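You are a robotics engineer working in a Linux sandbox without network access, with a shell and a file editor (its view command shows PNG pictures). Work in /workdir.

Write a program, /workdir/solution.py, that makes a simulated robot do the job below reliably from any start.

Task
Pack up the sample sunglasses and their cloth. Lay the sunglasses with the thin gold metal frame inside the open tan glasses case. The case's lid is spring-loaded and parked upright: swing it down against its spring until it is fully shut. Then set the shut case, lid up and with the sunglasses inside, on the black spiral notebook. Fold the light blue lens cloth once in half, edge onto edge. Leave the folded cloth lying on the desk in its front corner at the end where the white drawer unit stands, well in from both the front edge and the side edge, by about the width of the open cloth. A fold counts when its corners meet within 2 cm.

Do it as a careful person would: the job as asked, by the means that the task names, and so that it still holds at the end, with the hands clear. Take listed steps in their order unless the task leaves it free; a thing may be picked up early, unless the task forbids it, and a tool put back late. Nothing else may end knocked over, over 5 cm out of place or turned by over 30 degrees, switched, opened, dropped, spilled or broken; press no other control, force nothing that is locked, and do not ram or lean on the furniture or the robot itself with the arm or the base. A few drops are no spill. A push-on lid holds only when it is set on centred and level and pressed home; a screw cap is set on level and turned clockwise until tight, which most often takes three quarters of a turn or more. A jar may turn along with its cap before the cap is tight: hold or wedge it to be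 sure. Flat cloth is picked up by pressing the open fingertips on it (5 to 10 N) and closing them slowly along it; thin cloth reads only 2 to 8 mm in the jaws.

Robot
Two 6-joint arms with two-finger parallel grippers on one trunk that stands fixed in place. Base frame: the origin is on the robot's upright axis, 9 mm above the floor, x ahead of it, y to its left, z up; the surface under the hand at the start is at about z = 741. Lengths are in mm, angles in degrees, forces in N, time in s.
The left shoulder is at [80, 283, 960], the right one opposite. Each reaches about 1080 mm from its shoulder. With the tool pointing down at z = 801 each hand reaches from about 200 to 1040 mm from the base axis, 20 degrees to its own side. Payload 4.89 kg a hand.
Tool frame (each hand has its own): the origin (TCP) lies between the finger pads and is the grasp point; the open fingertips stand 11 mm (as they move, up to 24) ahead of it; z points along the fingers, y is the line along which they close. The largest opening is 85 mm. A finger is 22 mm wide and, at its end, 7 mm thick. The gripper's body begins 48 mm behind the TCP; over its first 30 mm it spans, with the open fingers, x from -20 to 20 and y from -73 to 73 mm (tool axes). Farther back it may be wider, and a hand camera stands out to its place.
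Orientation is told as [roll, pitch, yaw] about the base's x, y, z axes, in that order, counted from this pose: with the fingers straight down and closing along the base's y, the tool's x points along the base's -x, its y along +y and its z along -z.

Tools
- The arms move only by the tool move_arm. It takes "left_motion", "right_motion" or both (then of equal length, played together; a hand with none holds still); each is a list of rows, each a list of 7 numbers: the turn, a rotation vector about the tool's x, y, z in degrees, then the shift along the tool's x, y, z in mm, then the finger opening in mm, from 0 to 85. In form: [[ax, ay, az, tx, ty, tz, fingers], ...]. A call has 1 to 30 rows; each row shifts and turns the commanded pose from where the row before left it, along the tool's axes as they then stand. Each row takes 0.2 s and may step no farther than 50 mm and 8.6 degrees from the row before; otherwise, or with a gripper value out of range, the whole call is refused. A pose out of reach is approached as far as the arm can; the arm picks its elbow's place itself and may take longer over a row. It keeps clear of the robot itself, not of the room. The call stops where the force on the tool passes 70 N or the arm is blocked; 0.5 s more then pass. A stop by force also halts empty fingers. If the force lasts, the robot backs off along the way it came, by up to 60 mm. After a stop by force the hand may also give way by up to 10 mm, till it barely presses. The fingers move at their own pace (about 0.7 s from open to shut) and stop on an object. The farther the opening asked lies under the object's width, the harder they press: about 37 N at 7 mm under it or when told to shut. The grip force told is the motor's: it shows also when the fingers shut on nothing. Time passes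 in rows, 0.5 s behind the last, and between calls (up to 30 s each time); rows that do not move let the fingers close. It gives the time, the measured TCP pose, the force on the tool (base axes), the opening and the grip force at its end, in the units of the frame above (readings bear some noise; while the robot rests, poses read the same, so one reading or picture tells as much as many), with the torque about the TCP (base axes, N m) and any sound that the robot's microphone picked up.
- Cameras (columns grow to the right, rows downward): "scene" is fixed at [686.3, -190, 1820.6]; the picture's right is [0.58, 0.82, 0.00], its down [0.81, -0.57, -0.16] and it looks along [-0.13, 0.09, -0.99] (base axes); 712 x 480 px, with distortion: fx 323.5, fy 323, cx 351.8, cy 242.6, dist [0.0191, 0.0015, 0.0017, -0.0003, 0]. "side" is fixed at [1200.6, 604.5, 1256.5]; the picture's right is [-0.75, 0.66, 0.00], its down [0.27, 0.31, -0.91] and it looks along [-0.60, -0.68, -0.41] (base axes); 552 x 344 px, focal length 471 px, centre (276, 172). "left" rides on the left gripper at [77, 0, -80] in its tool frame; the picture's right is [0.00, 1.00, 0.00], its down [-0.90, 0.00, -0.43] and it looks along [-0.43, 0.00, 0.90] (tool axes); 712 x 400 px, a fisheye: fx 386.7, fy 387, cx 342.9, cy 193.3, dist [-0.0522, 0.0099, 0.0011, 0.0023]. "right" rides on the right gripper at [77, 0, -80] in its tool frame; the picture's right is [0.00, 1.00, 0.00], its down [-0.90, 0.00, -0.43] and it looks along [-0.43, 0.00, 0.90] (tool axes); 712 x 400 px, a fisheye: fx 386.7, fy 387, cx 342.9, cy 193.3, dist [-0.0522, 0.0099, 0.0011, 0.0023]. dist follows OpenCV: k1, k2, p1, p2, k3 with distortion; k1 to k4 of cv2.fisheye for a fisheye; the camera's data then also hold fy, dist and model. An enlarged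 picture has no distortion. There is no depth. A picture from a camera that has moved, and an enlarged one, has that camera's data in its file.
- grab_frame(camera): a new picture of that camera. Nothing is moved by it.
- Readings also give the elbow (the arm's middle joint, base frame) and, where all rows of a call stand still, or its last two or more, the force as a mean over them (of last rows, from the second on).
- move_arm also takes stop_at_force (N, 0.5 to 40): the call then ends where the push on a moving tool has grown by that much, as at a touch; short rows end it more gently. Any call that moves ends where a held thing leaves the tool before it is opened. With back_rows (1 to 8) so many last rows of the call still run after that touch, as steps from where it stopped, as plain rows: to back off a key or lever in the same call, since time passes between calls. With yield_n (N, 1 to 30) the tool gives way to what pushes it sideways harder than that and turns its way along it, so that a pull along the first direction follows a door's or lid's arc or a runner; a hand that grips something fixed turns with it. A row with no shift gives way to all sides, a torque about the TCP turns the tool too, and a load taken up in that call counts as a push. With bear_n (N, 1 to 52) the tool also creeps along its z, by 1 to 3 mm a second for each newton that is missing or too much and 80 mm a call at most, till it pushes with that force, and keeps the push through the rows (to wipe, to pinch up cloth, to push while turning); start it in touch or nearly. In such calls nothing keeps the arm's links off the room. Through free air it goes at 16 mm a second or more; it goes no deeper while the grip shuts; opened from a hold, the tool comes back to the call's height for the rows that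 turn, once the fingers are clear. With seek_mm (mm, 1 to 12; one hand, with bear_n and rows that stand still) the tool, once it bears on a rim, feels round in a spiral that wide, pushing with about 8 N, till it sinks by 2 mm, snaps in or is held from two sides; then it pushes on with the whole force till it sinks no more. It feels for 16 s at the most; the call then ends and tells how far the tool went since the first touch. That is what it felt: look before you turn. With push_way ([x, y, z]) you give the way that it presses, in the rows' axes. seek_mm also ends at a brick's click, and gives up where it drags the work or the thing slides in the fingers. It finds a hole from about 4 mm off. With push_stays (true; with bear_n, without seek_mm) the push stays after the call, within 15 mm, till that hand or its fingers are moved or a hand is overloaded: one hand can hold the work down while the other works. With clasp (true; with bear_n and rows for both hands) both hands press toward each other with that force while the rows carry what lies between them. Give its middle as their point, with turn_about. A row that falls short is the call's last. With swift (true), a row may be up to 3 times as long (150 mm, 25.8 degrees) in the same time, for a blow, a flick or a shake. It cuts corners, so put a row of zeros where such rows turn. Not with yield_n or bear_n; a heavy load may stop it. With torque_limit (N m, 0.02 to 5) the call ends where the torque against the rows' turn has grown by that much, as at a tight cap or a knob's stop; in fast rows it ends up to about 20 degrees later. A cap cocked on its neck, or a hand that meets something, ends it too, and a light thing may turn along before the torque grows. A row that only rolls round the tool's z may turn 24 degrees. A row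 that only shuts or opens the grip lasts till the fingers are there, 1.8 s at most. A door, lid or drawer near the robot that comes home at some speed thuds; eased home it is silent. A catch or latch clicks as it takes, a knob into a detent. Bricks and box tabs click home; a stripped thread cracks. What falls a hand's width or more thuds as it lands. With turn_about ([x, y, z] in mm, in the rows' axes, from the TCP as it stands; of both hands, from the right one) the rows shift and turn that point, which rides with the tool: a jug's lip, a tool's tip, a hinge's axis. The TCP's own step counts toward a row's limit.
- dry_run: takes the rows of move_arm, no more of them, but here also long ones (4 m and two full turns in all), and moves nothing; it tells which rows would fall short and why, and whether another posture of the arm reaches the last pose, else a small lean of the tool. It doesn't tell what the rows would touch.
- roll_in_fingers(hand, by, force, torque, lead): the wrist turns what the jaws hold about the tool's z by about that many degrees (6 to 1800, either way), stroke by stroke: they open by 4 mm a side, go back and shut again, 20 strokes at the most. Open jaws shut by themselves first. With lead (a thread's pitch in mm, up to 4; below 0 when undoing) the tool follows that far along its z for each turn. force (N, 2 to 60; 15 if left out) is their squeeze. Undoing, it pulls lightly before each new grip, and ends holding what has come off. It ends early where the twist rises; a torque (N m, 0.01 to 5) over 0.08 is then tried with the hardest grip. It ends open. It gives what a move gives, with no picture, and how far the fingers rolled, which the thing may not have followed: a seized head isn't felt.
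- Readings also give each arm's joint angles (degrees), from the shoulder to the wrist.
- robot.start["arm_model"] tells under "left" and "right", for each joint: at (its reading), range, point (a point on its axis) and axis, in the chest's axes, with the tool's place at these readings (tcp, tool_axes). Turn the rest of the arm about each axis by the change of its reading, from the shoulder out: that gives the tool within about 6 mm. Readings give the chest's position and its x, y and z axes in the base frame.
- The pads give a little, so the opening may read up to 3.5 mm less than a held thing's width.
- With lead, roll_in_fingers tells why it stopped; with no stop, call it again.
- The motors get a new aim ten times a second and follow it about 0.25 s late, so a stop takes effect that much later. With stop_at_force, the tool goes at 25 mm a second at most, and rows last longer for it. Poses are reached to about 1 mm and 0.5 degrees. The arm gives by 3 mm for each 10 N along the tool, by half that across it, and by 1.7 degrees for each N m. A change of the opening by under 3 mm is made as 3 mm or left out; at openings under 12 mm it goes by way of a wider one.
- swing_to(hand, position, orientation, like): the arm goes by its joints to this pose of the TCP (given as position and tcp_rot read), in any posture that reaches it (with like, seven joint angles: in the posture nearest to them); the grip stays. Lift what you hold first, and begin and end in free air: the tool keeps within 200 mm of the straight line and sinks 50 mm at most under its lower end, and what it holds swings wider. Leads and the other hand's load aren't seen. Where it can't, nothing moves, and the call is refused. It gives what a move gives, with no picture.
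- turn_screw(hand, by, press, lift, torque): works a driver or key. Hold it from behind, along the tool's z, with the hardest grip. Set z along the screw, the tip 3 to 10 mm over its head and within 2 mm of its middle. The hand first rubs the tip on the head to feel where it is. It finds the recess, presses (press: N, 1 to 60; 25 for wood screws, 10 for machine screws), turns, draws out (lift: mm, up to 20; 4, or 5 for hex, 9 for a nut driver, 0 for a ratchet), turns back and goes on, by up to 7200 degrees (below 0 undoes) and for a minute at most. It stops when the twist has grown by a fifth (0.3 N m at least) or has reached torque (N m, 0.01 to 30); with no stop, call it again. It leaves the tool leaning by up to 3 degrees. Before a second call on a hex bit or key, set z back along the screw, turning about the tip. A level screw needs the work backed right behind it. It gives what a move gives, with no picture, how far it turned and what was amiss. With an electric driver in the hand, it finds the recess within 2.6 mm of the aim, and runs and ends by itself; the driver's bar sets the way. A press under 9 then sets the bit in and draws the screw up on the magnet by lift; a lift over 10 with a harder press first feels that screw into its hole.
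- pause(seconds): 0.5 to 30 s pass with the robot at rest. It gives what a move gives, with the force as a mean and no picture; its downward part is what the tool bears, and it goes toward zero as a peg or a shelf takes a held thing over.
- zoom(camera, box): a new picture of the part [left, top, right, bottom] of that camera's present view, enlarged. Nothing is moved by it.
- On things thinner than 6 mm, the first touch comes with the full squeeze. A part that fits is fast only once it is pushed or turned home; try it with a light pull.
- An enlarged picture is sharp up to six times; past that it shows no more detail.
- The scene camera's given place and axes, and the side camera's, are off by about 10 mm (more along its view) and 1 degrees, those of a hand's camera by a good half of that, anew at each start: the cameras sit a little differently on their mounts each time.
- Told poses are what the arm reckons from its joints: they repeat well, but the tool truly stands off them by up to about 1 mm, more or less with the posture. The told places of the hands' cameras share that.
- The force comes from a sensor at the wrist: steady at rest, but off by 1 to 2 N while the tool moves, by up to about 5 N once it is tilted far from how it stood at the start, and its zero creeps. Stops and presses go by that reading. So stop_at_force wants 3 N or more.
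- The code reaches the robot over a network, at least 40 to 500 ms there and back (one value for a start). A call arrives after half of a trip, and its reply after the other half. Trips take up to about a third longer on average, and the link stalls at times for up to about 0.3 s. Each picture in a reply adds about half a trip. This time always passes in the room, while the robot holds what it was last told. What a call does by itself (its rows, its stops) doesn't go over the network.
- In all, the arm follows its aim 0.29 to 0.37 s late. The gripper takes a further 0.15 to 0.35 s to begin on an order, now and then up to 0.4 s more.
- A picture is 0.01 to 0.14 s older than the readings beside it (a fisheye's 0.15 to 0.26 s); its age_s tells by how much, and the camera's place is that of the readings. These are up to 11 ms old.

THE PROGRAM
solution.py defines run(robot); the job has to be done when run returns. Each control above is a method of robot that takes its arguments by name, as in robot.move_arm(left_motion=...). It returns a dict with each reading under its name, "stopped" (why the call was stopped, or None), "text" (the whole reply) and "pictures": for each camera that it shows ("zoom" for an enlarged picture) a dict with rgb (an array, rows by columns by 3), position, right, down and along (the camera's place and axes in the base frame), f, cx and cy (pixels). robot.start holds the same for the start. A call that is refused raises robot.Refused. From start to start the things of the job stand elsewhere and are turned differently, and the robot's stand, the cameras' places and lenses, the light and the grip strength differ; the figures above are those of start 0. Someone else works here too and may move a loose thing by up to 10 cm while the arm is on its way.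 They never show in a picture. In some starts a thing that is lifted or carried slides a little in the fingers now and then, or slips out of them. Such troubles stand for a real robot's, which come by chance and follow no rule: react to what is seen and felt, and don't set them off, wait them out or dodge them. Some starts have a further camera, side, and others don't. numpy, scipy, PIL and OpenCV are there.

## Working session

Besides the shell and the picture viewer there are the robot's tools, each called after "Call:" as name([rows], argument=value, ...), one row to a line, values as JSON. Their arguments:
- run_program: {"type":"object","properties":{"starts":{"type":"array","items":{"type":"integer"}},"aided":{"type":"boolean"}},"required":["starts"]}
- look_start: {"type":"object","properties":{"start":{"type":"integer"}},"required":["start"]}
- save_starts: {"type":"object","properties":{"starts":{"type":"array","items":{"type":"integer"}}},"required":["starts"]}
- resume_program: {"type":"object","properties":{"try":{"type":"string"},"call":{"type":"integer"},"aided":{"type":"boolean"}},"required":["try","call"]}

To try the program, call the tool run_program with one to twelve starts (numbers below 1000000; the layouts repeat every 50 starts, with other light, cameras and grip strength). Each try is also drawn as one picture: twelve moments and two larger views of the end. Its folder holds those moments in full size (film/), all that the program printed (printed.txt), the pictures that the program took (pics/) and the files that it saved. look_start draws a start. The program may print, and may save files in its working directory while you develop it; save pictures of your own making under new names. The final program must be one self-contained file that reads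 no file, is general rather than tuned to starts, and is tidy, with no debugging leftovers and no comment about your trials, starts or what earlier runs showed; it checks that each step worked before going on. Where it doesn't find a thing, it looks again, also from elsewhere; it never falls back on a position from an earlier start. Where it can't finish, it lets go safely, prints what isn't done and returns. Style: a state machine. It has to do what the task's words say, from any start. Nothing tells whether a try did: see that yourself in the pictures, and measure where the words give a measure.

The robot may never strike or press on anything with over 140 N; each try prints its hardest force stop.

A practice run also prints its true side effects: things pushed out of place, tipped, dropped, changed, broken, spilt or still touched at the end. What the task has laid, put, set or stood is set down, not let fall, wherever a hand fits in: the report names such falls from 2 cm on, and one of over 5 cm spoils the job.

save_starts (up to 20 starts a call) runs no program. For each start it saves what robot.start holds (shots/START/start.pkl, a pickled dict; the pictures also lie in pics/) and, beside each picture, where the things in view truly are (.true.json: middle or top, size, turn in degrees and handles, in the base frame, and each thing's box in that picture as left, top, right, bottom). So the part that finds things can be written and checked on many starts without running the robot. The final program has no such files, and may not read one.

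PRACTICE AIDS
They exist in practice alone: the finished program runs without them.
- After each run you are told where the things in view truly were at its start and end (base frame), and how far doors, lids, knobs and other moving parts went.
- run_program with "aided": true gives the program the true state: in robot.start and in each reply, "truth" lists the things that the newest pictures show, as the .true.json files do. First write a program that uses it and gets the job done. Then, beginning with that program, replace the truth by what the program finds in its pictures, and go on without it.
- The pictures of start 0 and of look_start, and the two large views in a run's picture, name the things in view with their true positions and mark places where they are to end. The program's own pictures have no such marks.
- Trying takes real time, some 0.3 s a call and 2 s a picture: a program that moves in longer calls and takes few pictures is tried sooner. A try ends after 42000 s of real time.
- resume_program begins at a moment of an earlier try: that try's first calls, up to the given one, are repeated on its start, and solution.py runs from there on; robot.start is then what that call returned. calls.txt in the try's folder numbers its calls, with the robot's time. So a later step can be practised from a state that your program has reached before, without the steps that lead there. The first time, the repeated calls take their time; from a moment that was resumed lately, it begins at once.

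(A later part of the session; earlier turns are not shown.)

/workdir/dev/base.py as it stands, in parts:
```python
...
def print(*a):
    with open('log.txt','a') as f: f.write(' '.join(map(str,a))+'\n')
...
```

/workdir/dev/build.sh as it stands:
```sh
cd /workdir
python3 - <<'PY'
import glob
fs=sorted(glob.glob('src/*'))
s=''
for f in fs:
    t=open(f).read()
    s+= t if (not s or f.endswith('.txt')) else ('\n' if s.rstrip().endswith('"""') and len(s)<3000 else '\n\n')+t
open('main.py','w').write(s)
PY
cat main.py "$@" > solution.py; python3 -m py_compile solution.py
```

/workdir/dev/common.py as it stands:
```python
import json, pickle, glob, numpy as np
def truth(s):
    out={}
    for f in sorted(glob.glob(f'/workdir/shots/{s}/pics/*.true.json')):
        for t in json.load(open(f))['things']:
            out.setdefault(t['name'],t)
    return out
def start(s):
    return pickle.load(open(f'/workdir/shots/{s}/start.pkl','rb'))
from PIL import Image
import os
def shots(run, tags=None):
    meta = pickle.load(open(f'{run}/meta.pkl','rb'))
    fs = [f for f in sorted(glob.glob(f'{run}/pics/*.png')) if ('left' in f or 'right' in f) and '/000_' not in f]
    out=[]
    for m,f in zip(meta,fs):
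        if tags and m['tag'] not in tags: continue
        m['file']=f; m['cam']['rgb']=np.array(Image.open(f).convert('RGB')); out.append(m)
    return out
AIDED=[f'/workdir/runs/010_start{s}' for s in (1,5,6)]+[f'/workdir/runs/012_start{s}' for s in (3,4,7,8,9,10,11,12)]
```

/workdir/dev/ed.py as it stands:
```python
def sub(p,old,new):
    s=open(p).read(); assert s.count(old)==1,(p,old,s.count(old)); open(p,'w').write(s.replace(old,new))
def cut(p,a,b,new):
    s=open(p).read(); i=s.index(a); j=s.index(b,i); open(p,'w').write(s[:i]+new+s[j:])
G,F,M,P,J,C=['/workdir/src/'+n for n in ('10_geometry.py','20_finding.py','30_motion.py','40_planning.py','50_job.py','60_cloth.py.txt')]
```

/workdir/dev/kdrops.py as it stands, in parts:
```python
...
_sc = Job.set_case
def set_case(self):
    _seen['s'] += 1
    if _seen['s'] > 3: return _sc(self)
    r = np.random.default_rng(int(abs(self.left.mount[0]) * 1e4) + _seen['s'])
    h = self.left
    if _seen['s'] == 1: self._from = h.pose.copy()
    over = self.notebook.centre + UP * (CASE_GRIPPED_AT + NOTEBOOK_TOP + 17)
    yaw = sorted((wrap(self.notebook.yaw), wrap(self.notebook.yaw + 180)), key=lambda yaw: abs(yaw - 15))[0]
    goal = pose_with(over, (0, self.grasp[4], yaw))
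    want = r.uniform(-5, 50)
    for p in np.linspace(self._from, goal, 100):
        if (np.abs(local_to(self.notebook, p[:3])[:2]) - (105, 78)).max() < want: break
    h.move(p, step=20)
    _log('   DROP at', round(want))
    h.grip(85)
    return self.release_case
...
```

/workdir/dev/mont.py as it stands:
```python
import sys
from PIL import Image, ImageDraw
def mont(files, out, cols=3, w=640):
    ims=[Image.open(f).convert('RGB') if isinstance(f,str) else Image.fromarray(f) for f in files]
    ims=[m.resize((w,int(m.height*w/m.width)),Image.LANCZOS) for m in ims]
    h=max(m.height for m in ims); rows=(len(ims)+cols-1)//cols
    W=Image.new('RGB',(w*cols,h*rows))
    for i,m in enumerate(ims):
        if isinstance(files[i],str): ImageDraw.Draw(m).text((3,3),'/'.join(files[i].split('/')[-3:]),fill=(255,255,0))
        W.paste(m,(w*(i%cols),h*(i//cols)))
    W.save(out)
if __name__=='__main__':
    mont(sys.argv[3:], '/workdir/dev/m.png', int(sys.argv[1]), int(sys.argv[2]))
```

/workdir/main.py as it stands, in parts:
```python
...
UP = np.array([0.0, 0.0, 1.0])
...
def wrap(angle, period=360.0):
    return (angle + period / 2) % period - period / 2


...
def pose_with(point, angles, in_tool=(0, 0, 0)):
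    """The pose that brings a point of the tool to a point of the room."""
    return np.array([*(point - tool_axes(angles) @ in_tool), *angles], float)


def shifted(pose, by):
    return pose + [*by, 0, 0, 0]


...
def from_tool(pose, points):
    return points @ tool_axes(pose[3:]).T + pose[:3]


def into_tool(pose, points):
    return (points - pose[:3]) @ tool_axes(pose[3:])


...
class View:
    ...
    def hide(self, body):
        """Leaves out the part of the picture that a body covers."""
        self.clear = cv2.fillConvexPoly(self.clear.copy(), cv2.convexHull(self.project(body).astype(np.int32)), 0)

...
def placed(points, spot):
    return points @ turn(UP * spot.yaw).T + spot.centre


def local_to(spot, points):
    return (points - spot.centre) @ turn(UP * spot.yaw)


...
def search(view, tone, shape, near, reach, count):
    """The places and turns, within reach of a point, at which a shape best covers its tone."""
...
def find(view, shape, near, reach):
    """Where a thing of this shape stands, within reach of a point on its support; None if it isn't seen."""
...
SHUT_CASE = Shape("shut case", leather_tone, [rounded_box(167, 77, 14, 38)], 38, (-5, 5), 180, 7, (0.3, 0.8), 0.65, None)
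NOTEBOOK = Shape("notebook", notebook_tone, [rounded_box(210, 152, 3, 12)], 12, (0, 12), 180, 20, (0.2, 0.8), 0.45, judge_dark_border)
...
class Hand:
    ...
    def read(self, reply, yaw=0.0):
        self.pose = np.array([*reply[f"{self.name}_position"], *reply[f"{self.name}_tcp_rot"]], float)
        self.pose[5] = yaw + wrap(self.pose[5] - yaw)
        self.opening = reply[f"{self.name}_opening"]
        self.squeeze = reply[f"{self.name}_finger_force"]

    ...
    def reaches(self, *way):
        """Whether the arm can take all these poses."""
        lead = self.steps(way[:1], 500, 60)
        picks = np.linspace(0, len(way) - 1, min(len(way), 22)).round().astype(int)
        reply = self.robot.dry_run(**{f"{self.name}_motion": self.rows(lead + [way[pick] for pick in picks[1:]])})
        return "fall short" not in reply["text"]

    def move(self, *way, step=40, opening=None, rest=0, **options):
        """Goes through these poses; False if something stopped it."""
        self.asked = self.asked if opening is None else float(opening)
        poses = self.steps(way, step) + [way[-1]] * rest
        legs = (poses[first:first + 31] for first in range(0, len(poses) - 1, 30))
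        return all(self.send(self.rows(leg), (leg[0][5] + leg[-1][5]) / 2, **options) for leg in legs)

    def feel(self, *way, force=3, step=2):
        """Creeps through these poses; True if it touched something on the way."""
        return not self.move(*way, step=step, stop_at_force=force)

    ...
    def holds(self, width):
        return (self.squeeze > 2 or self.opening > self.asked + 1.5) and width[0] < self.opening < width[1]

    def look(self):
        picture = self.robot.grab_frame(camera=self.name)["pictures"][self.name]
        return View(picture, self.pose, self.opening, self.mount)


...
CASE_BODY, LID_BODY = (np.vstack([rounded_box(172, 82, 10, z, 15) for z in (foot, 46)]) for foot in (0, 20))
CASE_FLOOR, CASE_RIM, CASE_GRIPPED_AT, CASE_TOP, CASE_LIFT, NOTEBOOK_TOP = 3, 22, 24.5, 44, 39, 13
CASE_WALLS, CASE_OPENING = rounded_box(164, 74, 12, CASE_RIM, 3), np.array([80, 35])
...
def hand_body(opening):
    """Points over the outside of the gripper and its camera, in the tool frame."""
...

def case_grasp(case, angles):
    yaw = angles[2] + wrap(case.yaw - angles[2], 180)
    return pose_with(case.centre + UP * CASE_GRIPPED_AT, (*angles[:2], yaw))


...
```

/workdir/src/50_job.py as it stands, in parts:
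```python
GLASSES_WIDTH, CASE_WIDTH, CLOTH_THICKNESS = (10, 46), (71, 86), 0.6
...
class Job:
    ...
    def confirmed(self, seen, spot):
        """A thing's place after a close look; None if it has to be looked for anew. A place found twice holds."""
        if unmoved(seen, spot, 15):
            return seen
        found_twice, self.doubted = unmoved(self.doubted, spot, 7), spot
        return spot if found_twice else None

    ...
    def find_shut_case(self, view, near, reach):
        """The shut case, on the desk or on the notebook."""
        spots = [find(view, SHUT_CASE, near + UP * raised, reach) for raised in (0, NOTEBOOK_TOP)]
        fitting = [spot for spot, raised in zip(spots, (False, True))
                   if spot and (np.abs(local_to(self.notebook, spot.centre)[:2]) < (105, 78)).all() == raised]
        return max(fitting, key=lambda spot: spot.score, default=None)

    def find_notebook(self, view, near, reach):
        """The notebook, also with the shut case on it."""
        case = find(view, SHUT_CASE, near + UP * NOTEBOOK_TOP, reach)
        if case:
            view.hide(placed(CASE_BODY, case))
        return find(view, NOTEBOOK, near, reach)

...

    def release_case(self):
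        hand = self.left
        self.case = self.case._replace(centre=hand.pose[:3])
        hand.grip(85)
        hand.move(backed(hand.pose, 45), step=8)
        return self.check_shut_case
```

```bash
cd /workdir && awk '/CORRUPT notebook/{f=1} f' runs/056_start725/log.txt | cut -c1-150 | grep -v "^   dry" | head -48; cat > dev/t28.py <<'E'
exec(open('/workdir/dev/lib.py').read())
ms=shots('/workdir/runs/056_start725')
i=[k for k,m in enumerate(ms) if m['tag']=='set_case']; print(i)
print(*[ms[k]['file'] for k in i+[i[-1]+1,i[-1]+2,i[-1]+3]])
E
python3 dev/mont.py 2 640 $(python3 dev/t28.py | tail -1)
```

```text
   CORRUPT notebook [ 60.7 -79.5   0. ] -8
STATE take_case desk 759.8 100 
  219.4 r [458.6, -284.3, 1092.3] [-0.1, -24.7, 90.0] F [-0.7, 0.4, -0.3] open 85.2 0.0  
  221.3 l [330.4, 275.7, 924.4] [0.0, 0.1, 10.0] F [0.8, -0.1, 0.4] open 85.2 0.1  
   pic 38
   find shut case [332.8 276.8 759.8] 11.1 score 0.96 
  224.0 l [332.6, 276.3, 839.4] [-0.3, 0.0, 11.0] F [0.6, 0.0, 0.7] open 85.2 0.0  
   pic 39
   find shut case [331.9 276.8 759.8] 11.1 score 0.97 
  225.9 l [331.9, 277.0, 824.4] [0.4, -0.1, 11.4] F [0.7, -0.1, 0.7] open 85.2 0.0  
  229.7 l [332.4, 277.0, 783.9] [-0.1, 0.0, 11.1] F [0.7, 0.0, 0.8] open 85.2 0.1 {'stop_at_force': 5} 
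  231.8 l [332.3, 277.0, 784.1] [-0.2, 0.0, 11.1] F [0.4, 0.0, 1.3] open 77.2 25.3  
  234.0 l [331.9, 277.1, 822.5] [-0.1, 0.0, 11.1] F [0.3, 0.1, -1.2] open 77.2 25.9  
STATE set_case desk 759.8 100 
  239.0 l [459.0, -53.5, 823.6] [-0.2, 0.2, -11.1] F [0.6, 0.1, -0.7] open 77.2 25.6  
   pic 40
   find notebook None
  243.8 l [459.5, -53.7, 796.9] [-0.1, 0.1, -11.1] F [0.3, 0.0, 1.3] open 77.2 25.5 {'stop_at_force': 6} stopped in row 17 (left hand): the force on t
STATE release_case desk 759.8 100 
  245.9 l [459.5, -53.7, 796.9] [-0.1, 0.1, -11.1] F [0.5, -0.2, 0.9] open 85.2 0.0  
  248.1 l [459.3, -53.6, 841.9] [-0.1, 0.1, -11.1] F [0.9, -0.1, 0.0] open 85.2 0.1  
STATE check_shut_case desk 759.8 100 
  249.7 l [459.1, -53.2, 909.7] [-0.1, 0.0, -11.1] F [0.5, -0.1, -0.1] open 85.2 0.1  
  251.6 l [509.8, -53.2, 980.9] [-0.1, 17.0, 0.0] F [0.5, -0.6, 0.4] open 85.2 0.0  
   pic 41
   find shut case [457.9 -63.2 772.8] 170.0 score 0.92 
   find notebook [405.8  24.5 759.8] -3.7 score 0.53 
  254.3 l [456.5, 24.3, 980.1] [-0.1, 17.0, 0.0] F [0.8, -0.6, 0.5] open 85.2 0.1  
   pic 42
   find shut case None
   find notebook [398.6  25.9 759.8] -3.2 score 0.46 
  256.9 l [509.0, -53.3, 981.0] [0.1, 17.0, 0.0] F [0.4, -0.3, 0.7] open 85.2 0.1  
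   pic 43
   find shut case [456.9 -66.4 759.8] 170.1 score 0.88 
   find shut case [458.  -63.3 772.8] 170.0 score 0.91 
STATE take_case desk 759.8 100 
  259.8 r [398.9, -204.6, 1091.7] [0.1, -25.1, 89.9] F [-1.3, -0.3, 0.0] open 85.2 0.1  
  261.8 l [456.8, -66.4, 924.3] [0.0, -0.1, -9.9] F [0.7, 0.3, 0.5] open 85.2 0.0  
   pic 44
   find shut case None
STATE check_shut_case desk 759.8 100 
  264.3 l [449.8, 25.7, 980.5] [0.0, 17.2, 0.1] F [0.5, -0.8, 0.5] open 85.2 0.1  
   pic 45
   find shut case [458.9 -59.5 772.8] 172.5 score 0.76 
   find notebook [398.7  26.2 759.8] -2.6 score 0.84 
  266.9 l [506.8, -66.8, 980.6] [-0.1, 16.9, 0.0] F [0.7, 0.0, 0.2] open 85.2 0.1  
   pic 46
   find shut case None
```

View /workdir/dev/m.png

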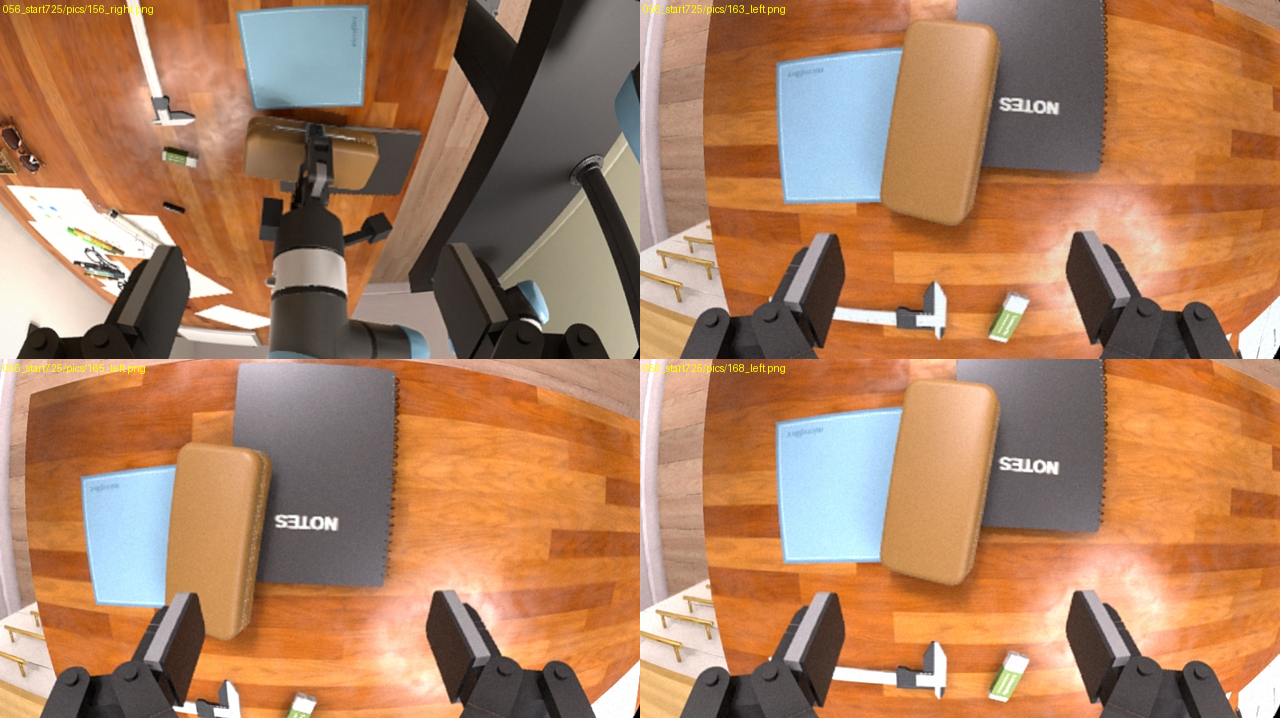

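```bash
cd /workdir && awk '/pic 46/{f=1} f' runs/056_start725/log.txt | cut -c1-110 | grep -v " l \[" | head -24; cat dev/kdrops.py; python3 - <<'E'
exec(open('dev/ed.py').read())
sub(P,'''def case_grasp(case, angles):
''','''def rise_on(notebook, case):
    """How far the notebook raises the case's middle: fully, by half if the case leans on its edge, or not at all."""
    points = np.vstack([case.centre, placed(CASE_WALLS, case)])
    over = (np.abs(local_to(notebook, points)[:, :2]) < (105, 78)).all(1)
    return NOTEBOOK_TOP * np.mean([over[0], over.any()])


def case_grasp(case, angles):
''')
s=open(J).read()
a=s.index('        spots = [find(view, SHUT_CASE, near + UP * raised'); b=s.index('    def find_notebook(')
s=s[:a]+'''        def merit(spot):
            return spot.score - abs(spot.centre[2] - self.desk - rise_on(self.notebook, spot)) / NOTEBOOK_TOP

        spots = (find(view, SHUT_CASE, near + UP * NOTEBOOK_TOP * share, reach) for share in (0, 0.5, 1))
        return max(filter(None, spots), key=merit, default=None)

'''+s[b:]
a=s.index('    def set_case(self):'); b=s.index('    def release_case(')
s=s[:a]+'''    def follow_notebook(self):
        """Has the right hand's camera look past the carried case; True if that shows the notebook at a new place."""
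        view = self.right.look()
        view.hide(from_tool(self.left.pose, into_tool(self.grasp, placed(CASE_BODY, self.case))))
        view.hide(from_tool(self.left.pose, hand_body(self.left.opening)))
        seen = find(view, NOTEBOOK._replace(enough=0.35), self.notebook.centre, 130)
        moved = seen is not None and self.confirmed(seen, self.notebook) is None
        self.notebook = seen if moved else self.notebook
        return moved

    def set_case(self):
        """Carries the case over the notebook, checking that before and after the way, and lowers it."""
        hand = self.left
        self.follow_notebook()
        for _ in range(3):
            over = self.notebook.centre + UP * (CASE_GRIPPED_AT + CASE_LIFT)
            yaws = sorted((wrap(self.notebook.yaw), wrap(self.notebook.yaw + 180)), key=lambda yaw: abs(yaw - 15))
            goals = [pose_with(over, (0, self.grasp[4], yaw)) for yaw in yaws]
            hand.move(next((goal for goal in goals if hand.reaches(goal)), goals[0]), step=20, rest=1)
            if not hand.holds(CASE_WIDTH):
                return self.release_case
            if not self.follow_notebook():
                break
        hand.feel(shifted(hand.pose, -UP * (CASE_LIFT + 6)), force=6)
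        return self.release_case

'''+s[b:]
open(J,'w').write(s)
E
grep -n "" runs/056_start725/calls.txt | sed -n '128,146p' | cut -c1-120
```

```text
   pic 46
   find shut case None
   find shut case [457.1 -64.3 772.8] 169.8 score 0.91 
   pic 47
   find shut case None
   find shut case None
   pic 48
   find shut case None
   find shut case None
   pic 49
   find shut case None
   find shut case None
   pic 50
   find shut case None
   find shut case None
   pic 51
   find shut case None
   find shut case None
   pic 52
   find shut case None
   find shut case None
STUCK no picture shows the shut case
  294.1 r [398.8, -204.7, 1091.7] [0.1, -25.1, 89.9] F [-0.4, 0.5, -0.1] open 85.2 0.0  

_seen = Counter()
_sc = Job.set_case
def set_case(self):
    _seen['s'] += 1
    if _seen['s'] > 3: return _sc(self)
    r = np.random.default_rng(int(abs(self.left.mount[0]) * 1e4) + _seen['s'])
    h = self.left
    if _seen['s'] == 1: self._from = h.pose.copy()
    over = self.notebook.centre + UP * (CASE_GRIPPED_AT + NOTEBOOK_TOP + 17)
    yaw = sorted((wrap(self.notebook.yaw), wrap(self.notebook.yaw + 180)), key=lambda yaw: abs(yaw - 15))[0]
    goal = pose_with(over, (0, self.grasp[4], yaw))
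    want = r.uniform(-5, 50)
    for p in np.linspace(self._from, goal, 100):
        if (np.abs(local_to(self.notebook, p[:3])[:2]) - (105, 78)).max() < want: break
    h.move(p, step=20)
    _log('   DROP at', round(want))
    h.grip(85)
    return self.release_case
Job.set_case = set_case
def _redirect(job, state): return None if state == job.find_corner else state
128:128 239.0 s move_arm
129:129 239.3 s grab_frame
130:130 243.8 s move_arm
131:131 245.9 s move_arm
132:132 248.1 s move_arm
133:133 249.7 s move_arm
134:134 251.6 s move_arm
135:135 251.9 s grab_frame
136:136 254.3 s move_arm
137:137 254.6 s grab_frame
138:138 256.9 s move_arm
139:139 257.2 s grab_frame
140:140 257.9 s dry_run
141:141 259.8 s move_arm
142:142 261.8 s move_arm
143:143 262.1 s grab_frame
144:144 264.3 s move_arm
145:145 264.6 s grab_frame
146:146 266.9 s move_arm
```

```bash
cd /workdir && sed -i 's/NOTEBOOK_TOP + 17/CASE_LIFT/; s/uniform(-5, 50)/uniform(-5, 35)/' dev/kdrops.py && bash dev/build.sh dev/hooks.py dev/kdrops.py
```

```text
(no output)
```

Call:
run_program(starts=[725,814,826,808])

```text
start 725: the program ran to its end; ended at 262 s after 143 calls; force stops 0; side effects: none; picture: runs/057_start725/film.png
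truly, at the start (base frame, mm): gold sunglasses middle [492.0, 150.0, 775.0], turned -179.0 degrees; tan case top [357.0, 286.0, 761.0], turned -162.0 degrees; tan case lid middle [376.0, 228.0, 817.0], turned to 100.0 degrees (shut 0.0, open 100.0); tan glasses case middle [357.0, 286.0, 770.0], turned -162.0 degrees; notebook middle [398.0, 28.0, 765.0], turned -93.0 degrees; lens cloth middle [463.0, -158.0, 759.0], its own corners [[385.0, -86.0, 759.0], [392.0, -236.0, 759.0], [541.0, -229.0, 759.0], [534.0, -79.0, 759.0]], 100% lying open; desk right corner top [463.0, -163.0, 759.0], turned -91.0 degrees; caliper slide middle [661.0, -99.0, 762.0], slid to 0.0 (shut 0.0, open 150.0); caliper middle [657.0, -166.0, 761.0], turned -91.0 degrees; eraser middle [667.0, 8.0, 765.0], turned -21.0 degrees; gold sunglasses inner arm middle [505.0, 139.0, 766.0], turned to -0.0 degrees (shut 0.0, open 86.0); gold sunglasses outer arm middle [480.0, 136.0, 761.0], turned to 1.2 degrees (shut 0.0, open 86.0); black felt pen cap middle [726.0, 154.0, 765.0], turned -122.0 degrees
truly, at the end (base frame, mm): gold sunglasses middle [403.0, 43.0, 791.0], turned 177.0 degrees; tan case top [400.0, 26.0, 774.0], turned 177.0 degrees; tan case lid middle [400.0, 26.0, 809.0], turned to -0.0 degrees (shut 0.0, open 100.0); tan glasses case middle [400.0, 26.0, 783.0], turned 177.0 degrees; notebook middle [398.0, 28.0, 765.0], turned -93.0 degrees; lens cloth middle [463.0, -158.0, 759.0], its own corners [[385.0, -86.0, 759.0], [392.0, -236.0, 759.0], [541.0, -229.0, 759.0], [534.0, -79.0, 759.0]], 100% lying open; desk right corner top [463.0, -163.0, 759.0], turned -91.0 degrees; gold sunglasses inner arm middle [416.0, 31.0, 782.0], turned to -0.0 degrees (shut 0.0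, open 86.0); caliper middle [657.0, -166.0, 761.0], turned -91.0 degrees; caliper slide middle [661.0, -99.0, 762.0], slid to 0.0 (shut 0.0, open 150.0)
truly, parts that move: tan case lid turns from 0 (shut) to 100 (open) degrees: 100 at the start, -0 to 100 on the way, -0 at the end; caliper slide slides from 0 (shut) to 150 (open) mm: 0 at the start, 0 to 0 on the way, 0 at the end; gold sunglasses inner arm turns from 0 (shut) to 86 (open) degrees: -0 at the start, -0 to 0.1 on the way, -0 at the end; gold sunglasses outer arm turns from 0 (shut) to 86 (open) degrees: 1.2 at the start, 1.2 to 1.7 on the way, 1.2 at the end; ruler roller turns from 0 (shut) to 360 (open) degrees: 0.1 at the start, 0.1 to 0.1 on the way, 0.1 at the end

start 814: the program ran to its end; ended at 272 s after 146 calls; force stops 0; side effects: none; picture: runs/057_start814/film.png
truly, at the start (base frame, mm): gold sunglasses middle [397.0, 98.0, 770.0], turned 38.0 degrees; tan case top [483.0, 417.0, 757.0], turned -134.0 degrees; tan case lid middle [527.0, 374.0, 812.0], turned to 100.0 degrees (shut 0.0, open 100.0); tan glasses case middle [483.0, 417.0, 765.0], turned -134.0 degrees; notebook middle [563.0, 139.0, 761.0], turned -2.0 degrees; lens cloth middle [516.0, -114.0, 754.0], its own corners [[431.0, -50.0, 754.0], [452.0, -199.0, 754.0], [601.0, -177.0, 754.0], [579.0, -29.0, 754.0]], 100% lying open; desk right corner top [516.0, -119.0, 754.0], turned -86.0 degrees; eraser middle [703.0, 71.0, 760.0], turned -16.0 degrees; caliper slide middle [707.0, -36.0, 757.0], slid to 0.0 (shut 0.0, open 150.0); caliper middle [709.0, -103.0, 757.0], turned -86.0 degrees; gold sunglasses outer arm middle [398.0, 116.0, 757.0], turned to 1.2 degrees (shut 0.0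, open 86.0); gold sunglasses inner arm middle [379.0, 99.0, 762.0], turned to -0.0 degrees (shut 0.0, open 86.0); black felt pen cap middle [747.0, 222.0, 761.0], turned -116.0 degrees
truly, at the end (base frame, mm): gold sunglasses middle [557.0, 139.0, 786.0], turned 89.0 degrees; tan case top [566.0, 133.0, 770.0], turned -92.0 degrees; tan case lid middle [566.0, 133.0, 804.0], turned to -0.0 degrees (shut 0.0, open 100.0); tan glasses case middle [566.0, 133.0, 778.0], turned -92.0 degrees; notebook middle [563.0, 139.0, 761.0], turned -2.0 degrees; lens cloth middle [516.0, -114.0, 754.0], its own corners [[431.0, -50.0, 754.0], [452.0, -199.0, 754.0], [601.0, -177.0, 754.0], [579.0, -29.0, 754.0]], 100% lying open; desk right corner top [516.0, -119.0, 754.0], turned -86.0 degrees; caliper middle [709.0, -103.0, 757.0], turned -86.0 degrees; caliper slide middle [707.0, -36.0, 757.0], slid to 0.0 (shut 0.0, open 150.0); gold sunglasses inner arm middle [546.0, 126.0, 777.0], turned to -0.0 degrees (shut 0.0, open 86.0); eraser middle [703.0, 71.0, 760.0], turned -16.0 degrees; black felt pen cap middle [747.0, 222.0, 761.0], turned -116.0 degrees
truly, parts that move: tan case lid turns from 0 (shut) to 100 (open) degrees: 100 at the start, -0 to 100 on the way, -0 at the end; caliper slide slides from 0 (shut) to 150 (open) mm: 0 at the start, 0 to 0 on the way, 0 at the end; gold sunglasses outer arm turns from 0 (shut) to 86 (open) degrees: 1.2 at the start, 1.2 to 1.7 on the way, 1.3 at the end; gold sunglasses inner arm turns from 0 (shut) to 86 (open) degrees: -0 at the start, -0 to -0 on the way, -0 at the end; ruler roller turns from 0 (shut) to 360 (open) degrees: 0.1 at the start, 0.1 to 0.1 on the way, 0.1 at the end

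start 826: the program ran to its end; ended at 250 s after 143 calls; force stops 0; side effects: none; picture: runs/057_start826/film.png
truly, at the start (base frame, mm): gold sunglasses middle [314.0, 75.0, 764.0], turned 84.0 degrees; tan case top [528.0, 420.0, 751.0], turned -120.0 degrees; tan case lid middle [581.0, 390.0, 806.0], turned to 100.0 degrees (shut 0.0, open 100.0); tan glasses case middle [528.0, 420.0, 759.0], turned -120.0 degrees; notebook middle [437.0, 56.0, 755.0], turned 0.0 degrees; lens cloth middle [463.0, -166.0, 748.0], its own corners [[382.0, -97.0, 748.0], [394.0, -246.0, 748.0], [544.0, -235.0, 749.0], [532.0, -85.0, 748.0]], 100% lying open; desk right corner top [463.0, -171.0, 748.0], turned -89.0 degrees; caliper slide middle [659.0, -100.0, 751.0], slid to 0.0 (shut 0.0, open 150.0); caliper middle [657.0, -168.0, 751.0], turned -89.0 degrees; eraser middle [662.0, 6.0, 754.0], turned -19.0 degrees; black felt pen middle [858.0, 502.0, 754.0], turned -48.0 degrees; sunglasses sketch middle [844.0, 604.0, 748.0], its own corners [[670.0, 634.0, 748.0], [771.0, 443.0, 748.0], [1018.0, 574.0, 748.0], [917.0, 765.0, 749.0]], 100% lying open; black felt pen cap middle [716.0, 155.0, 755.0], turned -120.0 degrees; gold sunglasses inner arm middle [301.0, 63.0, 756.0], turned to -0.0 degrees (shut 0.0, open 86.0); gold sunglasses outer arm middle [301.0, 88.0, 751.0], turned to 1.2 degrees (shut 0.0, open 86.0); ruler roller middle [835.0, 260.0, 757.0], turned to 0.1 degrees (shut 0.0, open 360.0)
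truly, at the end (base frame, mm): gold sunglasses middle [445.0, 73.0, 780.0], turned 105.0 degrees; tan case top [440.0, 57.0, 764.0], turned -91.0 degrees; tan case lid middle [440.0, 57.0, 798.0], turned to -0.0 degrees (shut 0.0, open 100.0); tan glasses case middle [440.0, 57.0, 772.0], turned -91.0 degrees; notebook middle [437.0, 56.0, 755.0], turned 0.0 degrees; lens cloth middle [463.0, -166.0, 748.0], its own corners [[382.0, -97.0, 748.0], [394.0, -246.0, 748.0], [544.0, -235.0, 749.0], [532.0, -85.0, 748.0]], 100% lying open; desk right corner top [463.0, -171.0, 748.0], turned -89.0 degrees; caliper middle [657.0, -168.0, 751.0], turned -89.0 degrees; caliper slide middle [659.0, -100.0, 751.0], slid to 0.0 (shut 0.0, open 150.0); eraser middle [662.0, 6.0, 754.0], turned -19.0 degrees
truly, parts that move: tan case lid turns from 0 (shut) to 100 (open) degrees: 100 at the start, -0 to 100 on the way, -0 at the end; caliper slide slides from 0 (shut) to 150 (open) mm: 0 at the start, 0 to 0 on the way, 0 at the end; gold sunglasses inner arm turns from 0 (shut) to 86 (open) degrees: -0 at the start, -0 to -0 on the way, -0 at the end; gold sunglasses outer arm turns from 0 (shut) to 86 (open) degrees: 1.2 at the start, 1.2 to 1.6 on the way, 1.2 at the end; ruler roller turns from 0 (shut) to 360 (open) degrees: 0.1 at the start, 0.1 to 0.1 on the way, 0.1 at the end

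start 808: the program ran to its end; ended at 251 s after 142 calls; force stops 0; side effects: none; picture: runs/057_start808/film.png
truly, at the start (base frame, mm): gold sunglasses middle [400.0, 497.0, 769.0], turned 150.0 degrees; tan case top [531.0, 216.0, 756.0], turned -122.0 degrees; tan case lid middle [583.0, 183.0, 812.0], turned to 100.0 degrees (shut 0.0, open 100.0); tan glasses case middle [531.0, 216.0, 764.0], turned -122.0 degrees; notebook middle [393.0, 7.0, 760.0], turned -83.0 degrees; lens cloth middle [503.0, -178.0, 754.0], its own corners [[421.0, -111.0, 754.0], [435.0, -260.0, 754.0], [584.0, -246.0, 754.0], [570.0, -96.0, 754.0]], 100% lying open; desk right corner top [503.0, -183.0, 753.0], turned -88.0 degrees; caliper slide middle [697.0, -110.0, 756.0], slid to 0.0 (shut 0.0, open 150.0); gold sunglasses inner arm middle [405.0, 480.0, 761.0], turned to -0.0 degrees (shut 0.0, open 86.0); caliper middle [697.0, -177.0, 756.0], turned -88.0 degrees; gold sunglasses outer arm middle [382.0, 491.0, 756.0], turned to 1.2 degrees (shut 0.0, open 86.0); eraser middle [698.0, -3.0, 760.0], turned -18.0 degrees; black felt pen cap middle [750.0, 146.0, 760.0], turned -119.0 degrees; black felt pen middle [885.0, 496.0, 759.0], turned -47.0 degrees; ruler roller middle [867.0, 254.0, 762.0], turned to 0.1 degrees (shut 0.0, open 360.0); rolling ruler middle [884.0, 264.0, 764.0], turned -59.0 degrees
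truly, at the end (base frame, mm): gold sunglasses middle [396.0, 12.0, 785.0], turned -166.0 degrees; tan case top [390.0, 6.0, 769.0], turned -172.0 degrees; tan case lid middle [390.0, 6.0, 803.0], turned to -0.0 degrees (shut 0.0, open 100.0); tan glasses case middle [390.0, 6.0, 777.0], turned -172.0 degrees; notebook middle [393.0, 7.0, 760.0], turned -83.0 degrees; lens cloth middle [503.0, -178.0, 754.0], its own corners [[421.0, -111.0, 754.0], [435.0, -260.0, 754.0], [584.0, -246.0, 754.0], [570.0, -96.0, 754.0]], 100% lying open; desk right corner top [503.0, -183.0, 753.0], turned -88.0 degrees; gold sunglasses outer arm middle [387.0, -4.0, 771.0], turned to 1.3 degrees (shut 0.0, open 86.0); gold sunglasses inner arm middle [411.0, 4.0, 776.0], turned to -0.0 degrees (shut 0.0, open 86.0)
truly, parts that move: tan case lid turns from 0 (shut) to 100 (open) degrees: 100 at the start, -0 to 100 on the way, -0 at the end; caliper slide slides from 0 (shut) to 150 (open) mm: 0 at the start, 0 to 0 on the way, 0 at the end; gold sunglasses inner arm turns from 0 (shut) to 86 (open) degrees: -0 at the start, -0 to 0.1 on the way, -0 at the end; gold sunglasses outer arm turns from 0 (shut) to 86 (open) degrees: 1.2 at the start, 1.2 to 1.8 on the way, 1.3 at the end; ruler roller turns from 0 (shut) to 360 (open) degrees: 0.1 at the start, 0.1 to 0.1 on the way, 0.1 at the end
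```

```bash
cd /workdir && cat > dev/carry.py <<'E'
import sys,glob,re
for n in sys.argv[1:]:
  for r in sorted(glob.glob('/workdir/runs/%s_*'%n)):
    out=[];st=''
    for l in open(r+'/log.txt'):
        if l.startswith('STATE'):
            st=l.split()[1]
            if st in('carry_glasses','lay_glasses','put_glasses_back','set_case'): out.append(st[:3].upper())
        elif st in('carry_glasses','lay_glasses'):
            if 'pic' in l: out.append('.')
            if ' fit ' in l: out[-1]='%s%s%s'%re.search(r'fit (\d+) moved (\[.*\]) .* score (\S+)',l).groups()
        elif st=='set_case' and 'find notebook' in l: out.append(l.split()[-1])
    print(r.split('/')[-1],re.sub(r' +',' ',' '.join(out)))
E
python3 dev/carry.py 056 057; bash dev/build.sh dev/hooks.py
```

```text
056_start704 CAR . . 21[6. 3.4]0.05 PUT CAR . . 30[-0.6 -2.6]0.97 LAY 55[-0.6 -0.9]0.91 SET 0.76 0.82
056_start720 CAR 28[8.3 1.8]0.00 PUT CAR . . . 35[1.2 0.6]0.91 41[0.9 0.3]0.95 62[ 0.9 -0.3]0.96 LAY 56[-0.6 -0.2]0.94 SET 0.58 0.56
056_start725 CAR . . . . 57[ 2.9 -7.7]0.19 PUT CAR . . . . 57[0.3 0.2]0.94 LAY 61[-0.7 -0.4]0.88 SET None
057_start725 CAR . . 36[0.8 0.5]0.91 48[0.7 0.7]0.96 65[ 1.9 -0.5]0.89 LAY 57[-1. -0.8]0.89 SET SET SET SET 0.80 0.50
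057_start808 CAR . 21[-3.1 0.8]1.00 44[-1.2 -0.7]0.93 62[-1.5 0.1]0.95 LAY 56[-0.7 -0.7]0.96 SET SET SET SET 0.87 0.67
057_start814 CAR . . . . . LAY 56[-1.4 -0.3]0.94 SET SET SET SET 0.76 0.84
057_start826 CAR . . . . . LAY 57[-1.6 0.3]0.91 SET SET SET SET 0.78 0.82
```

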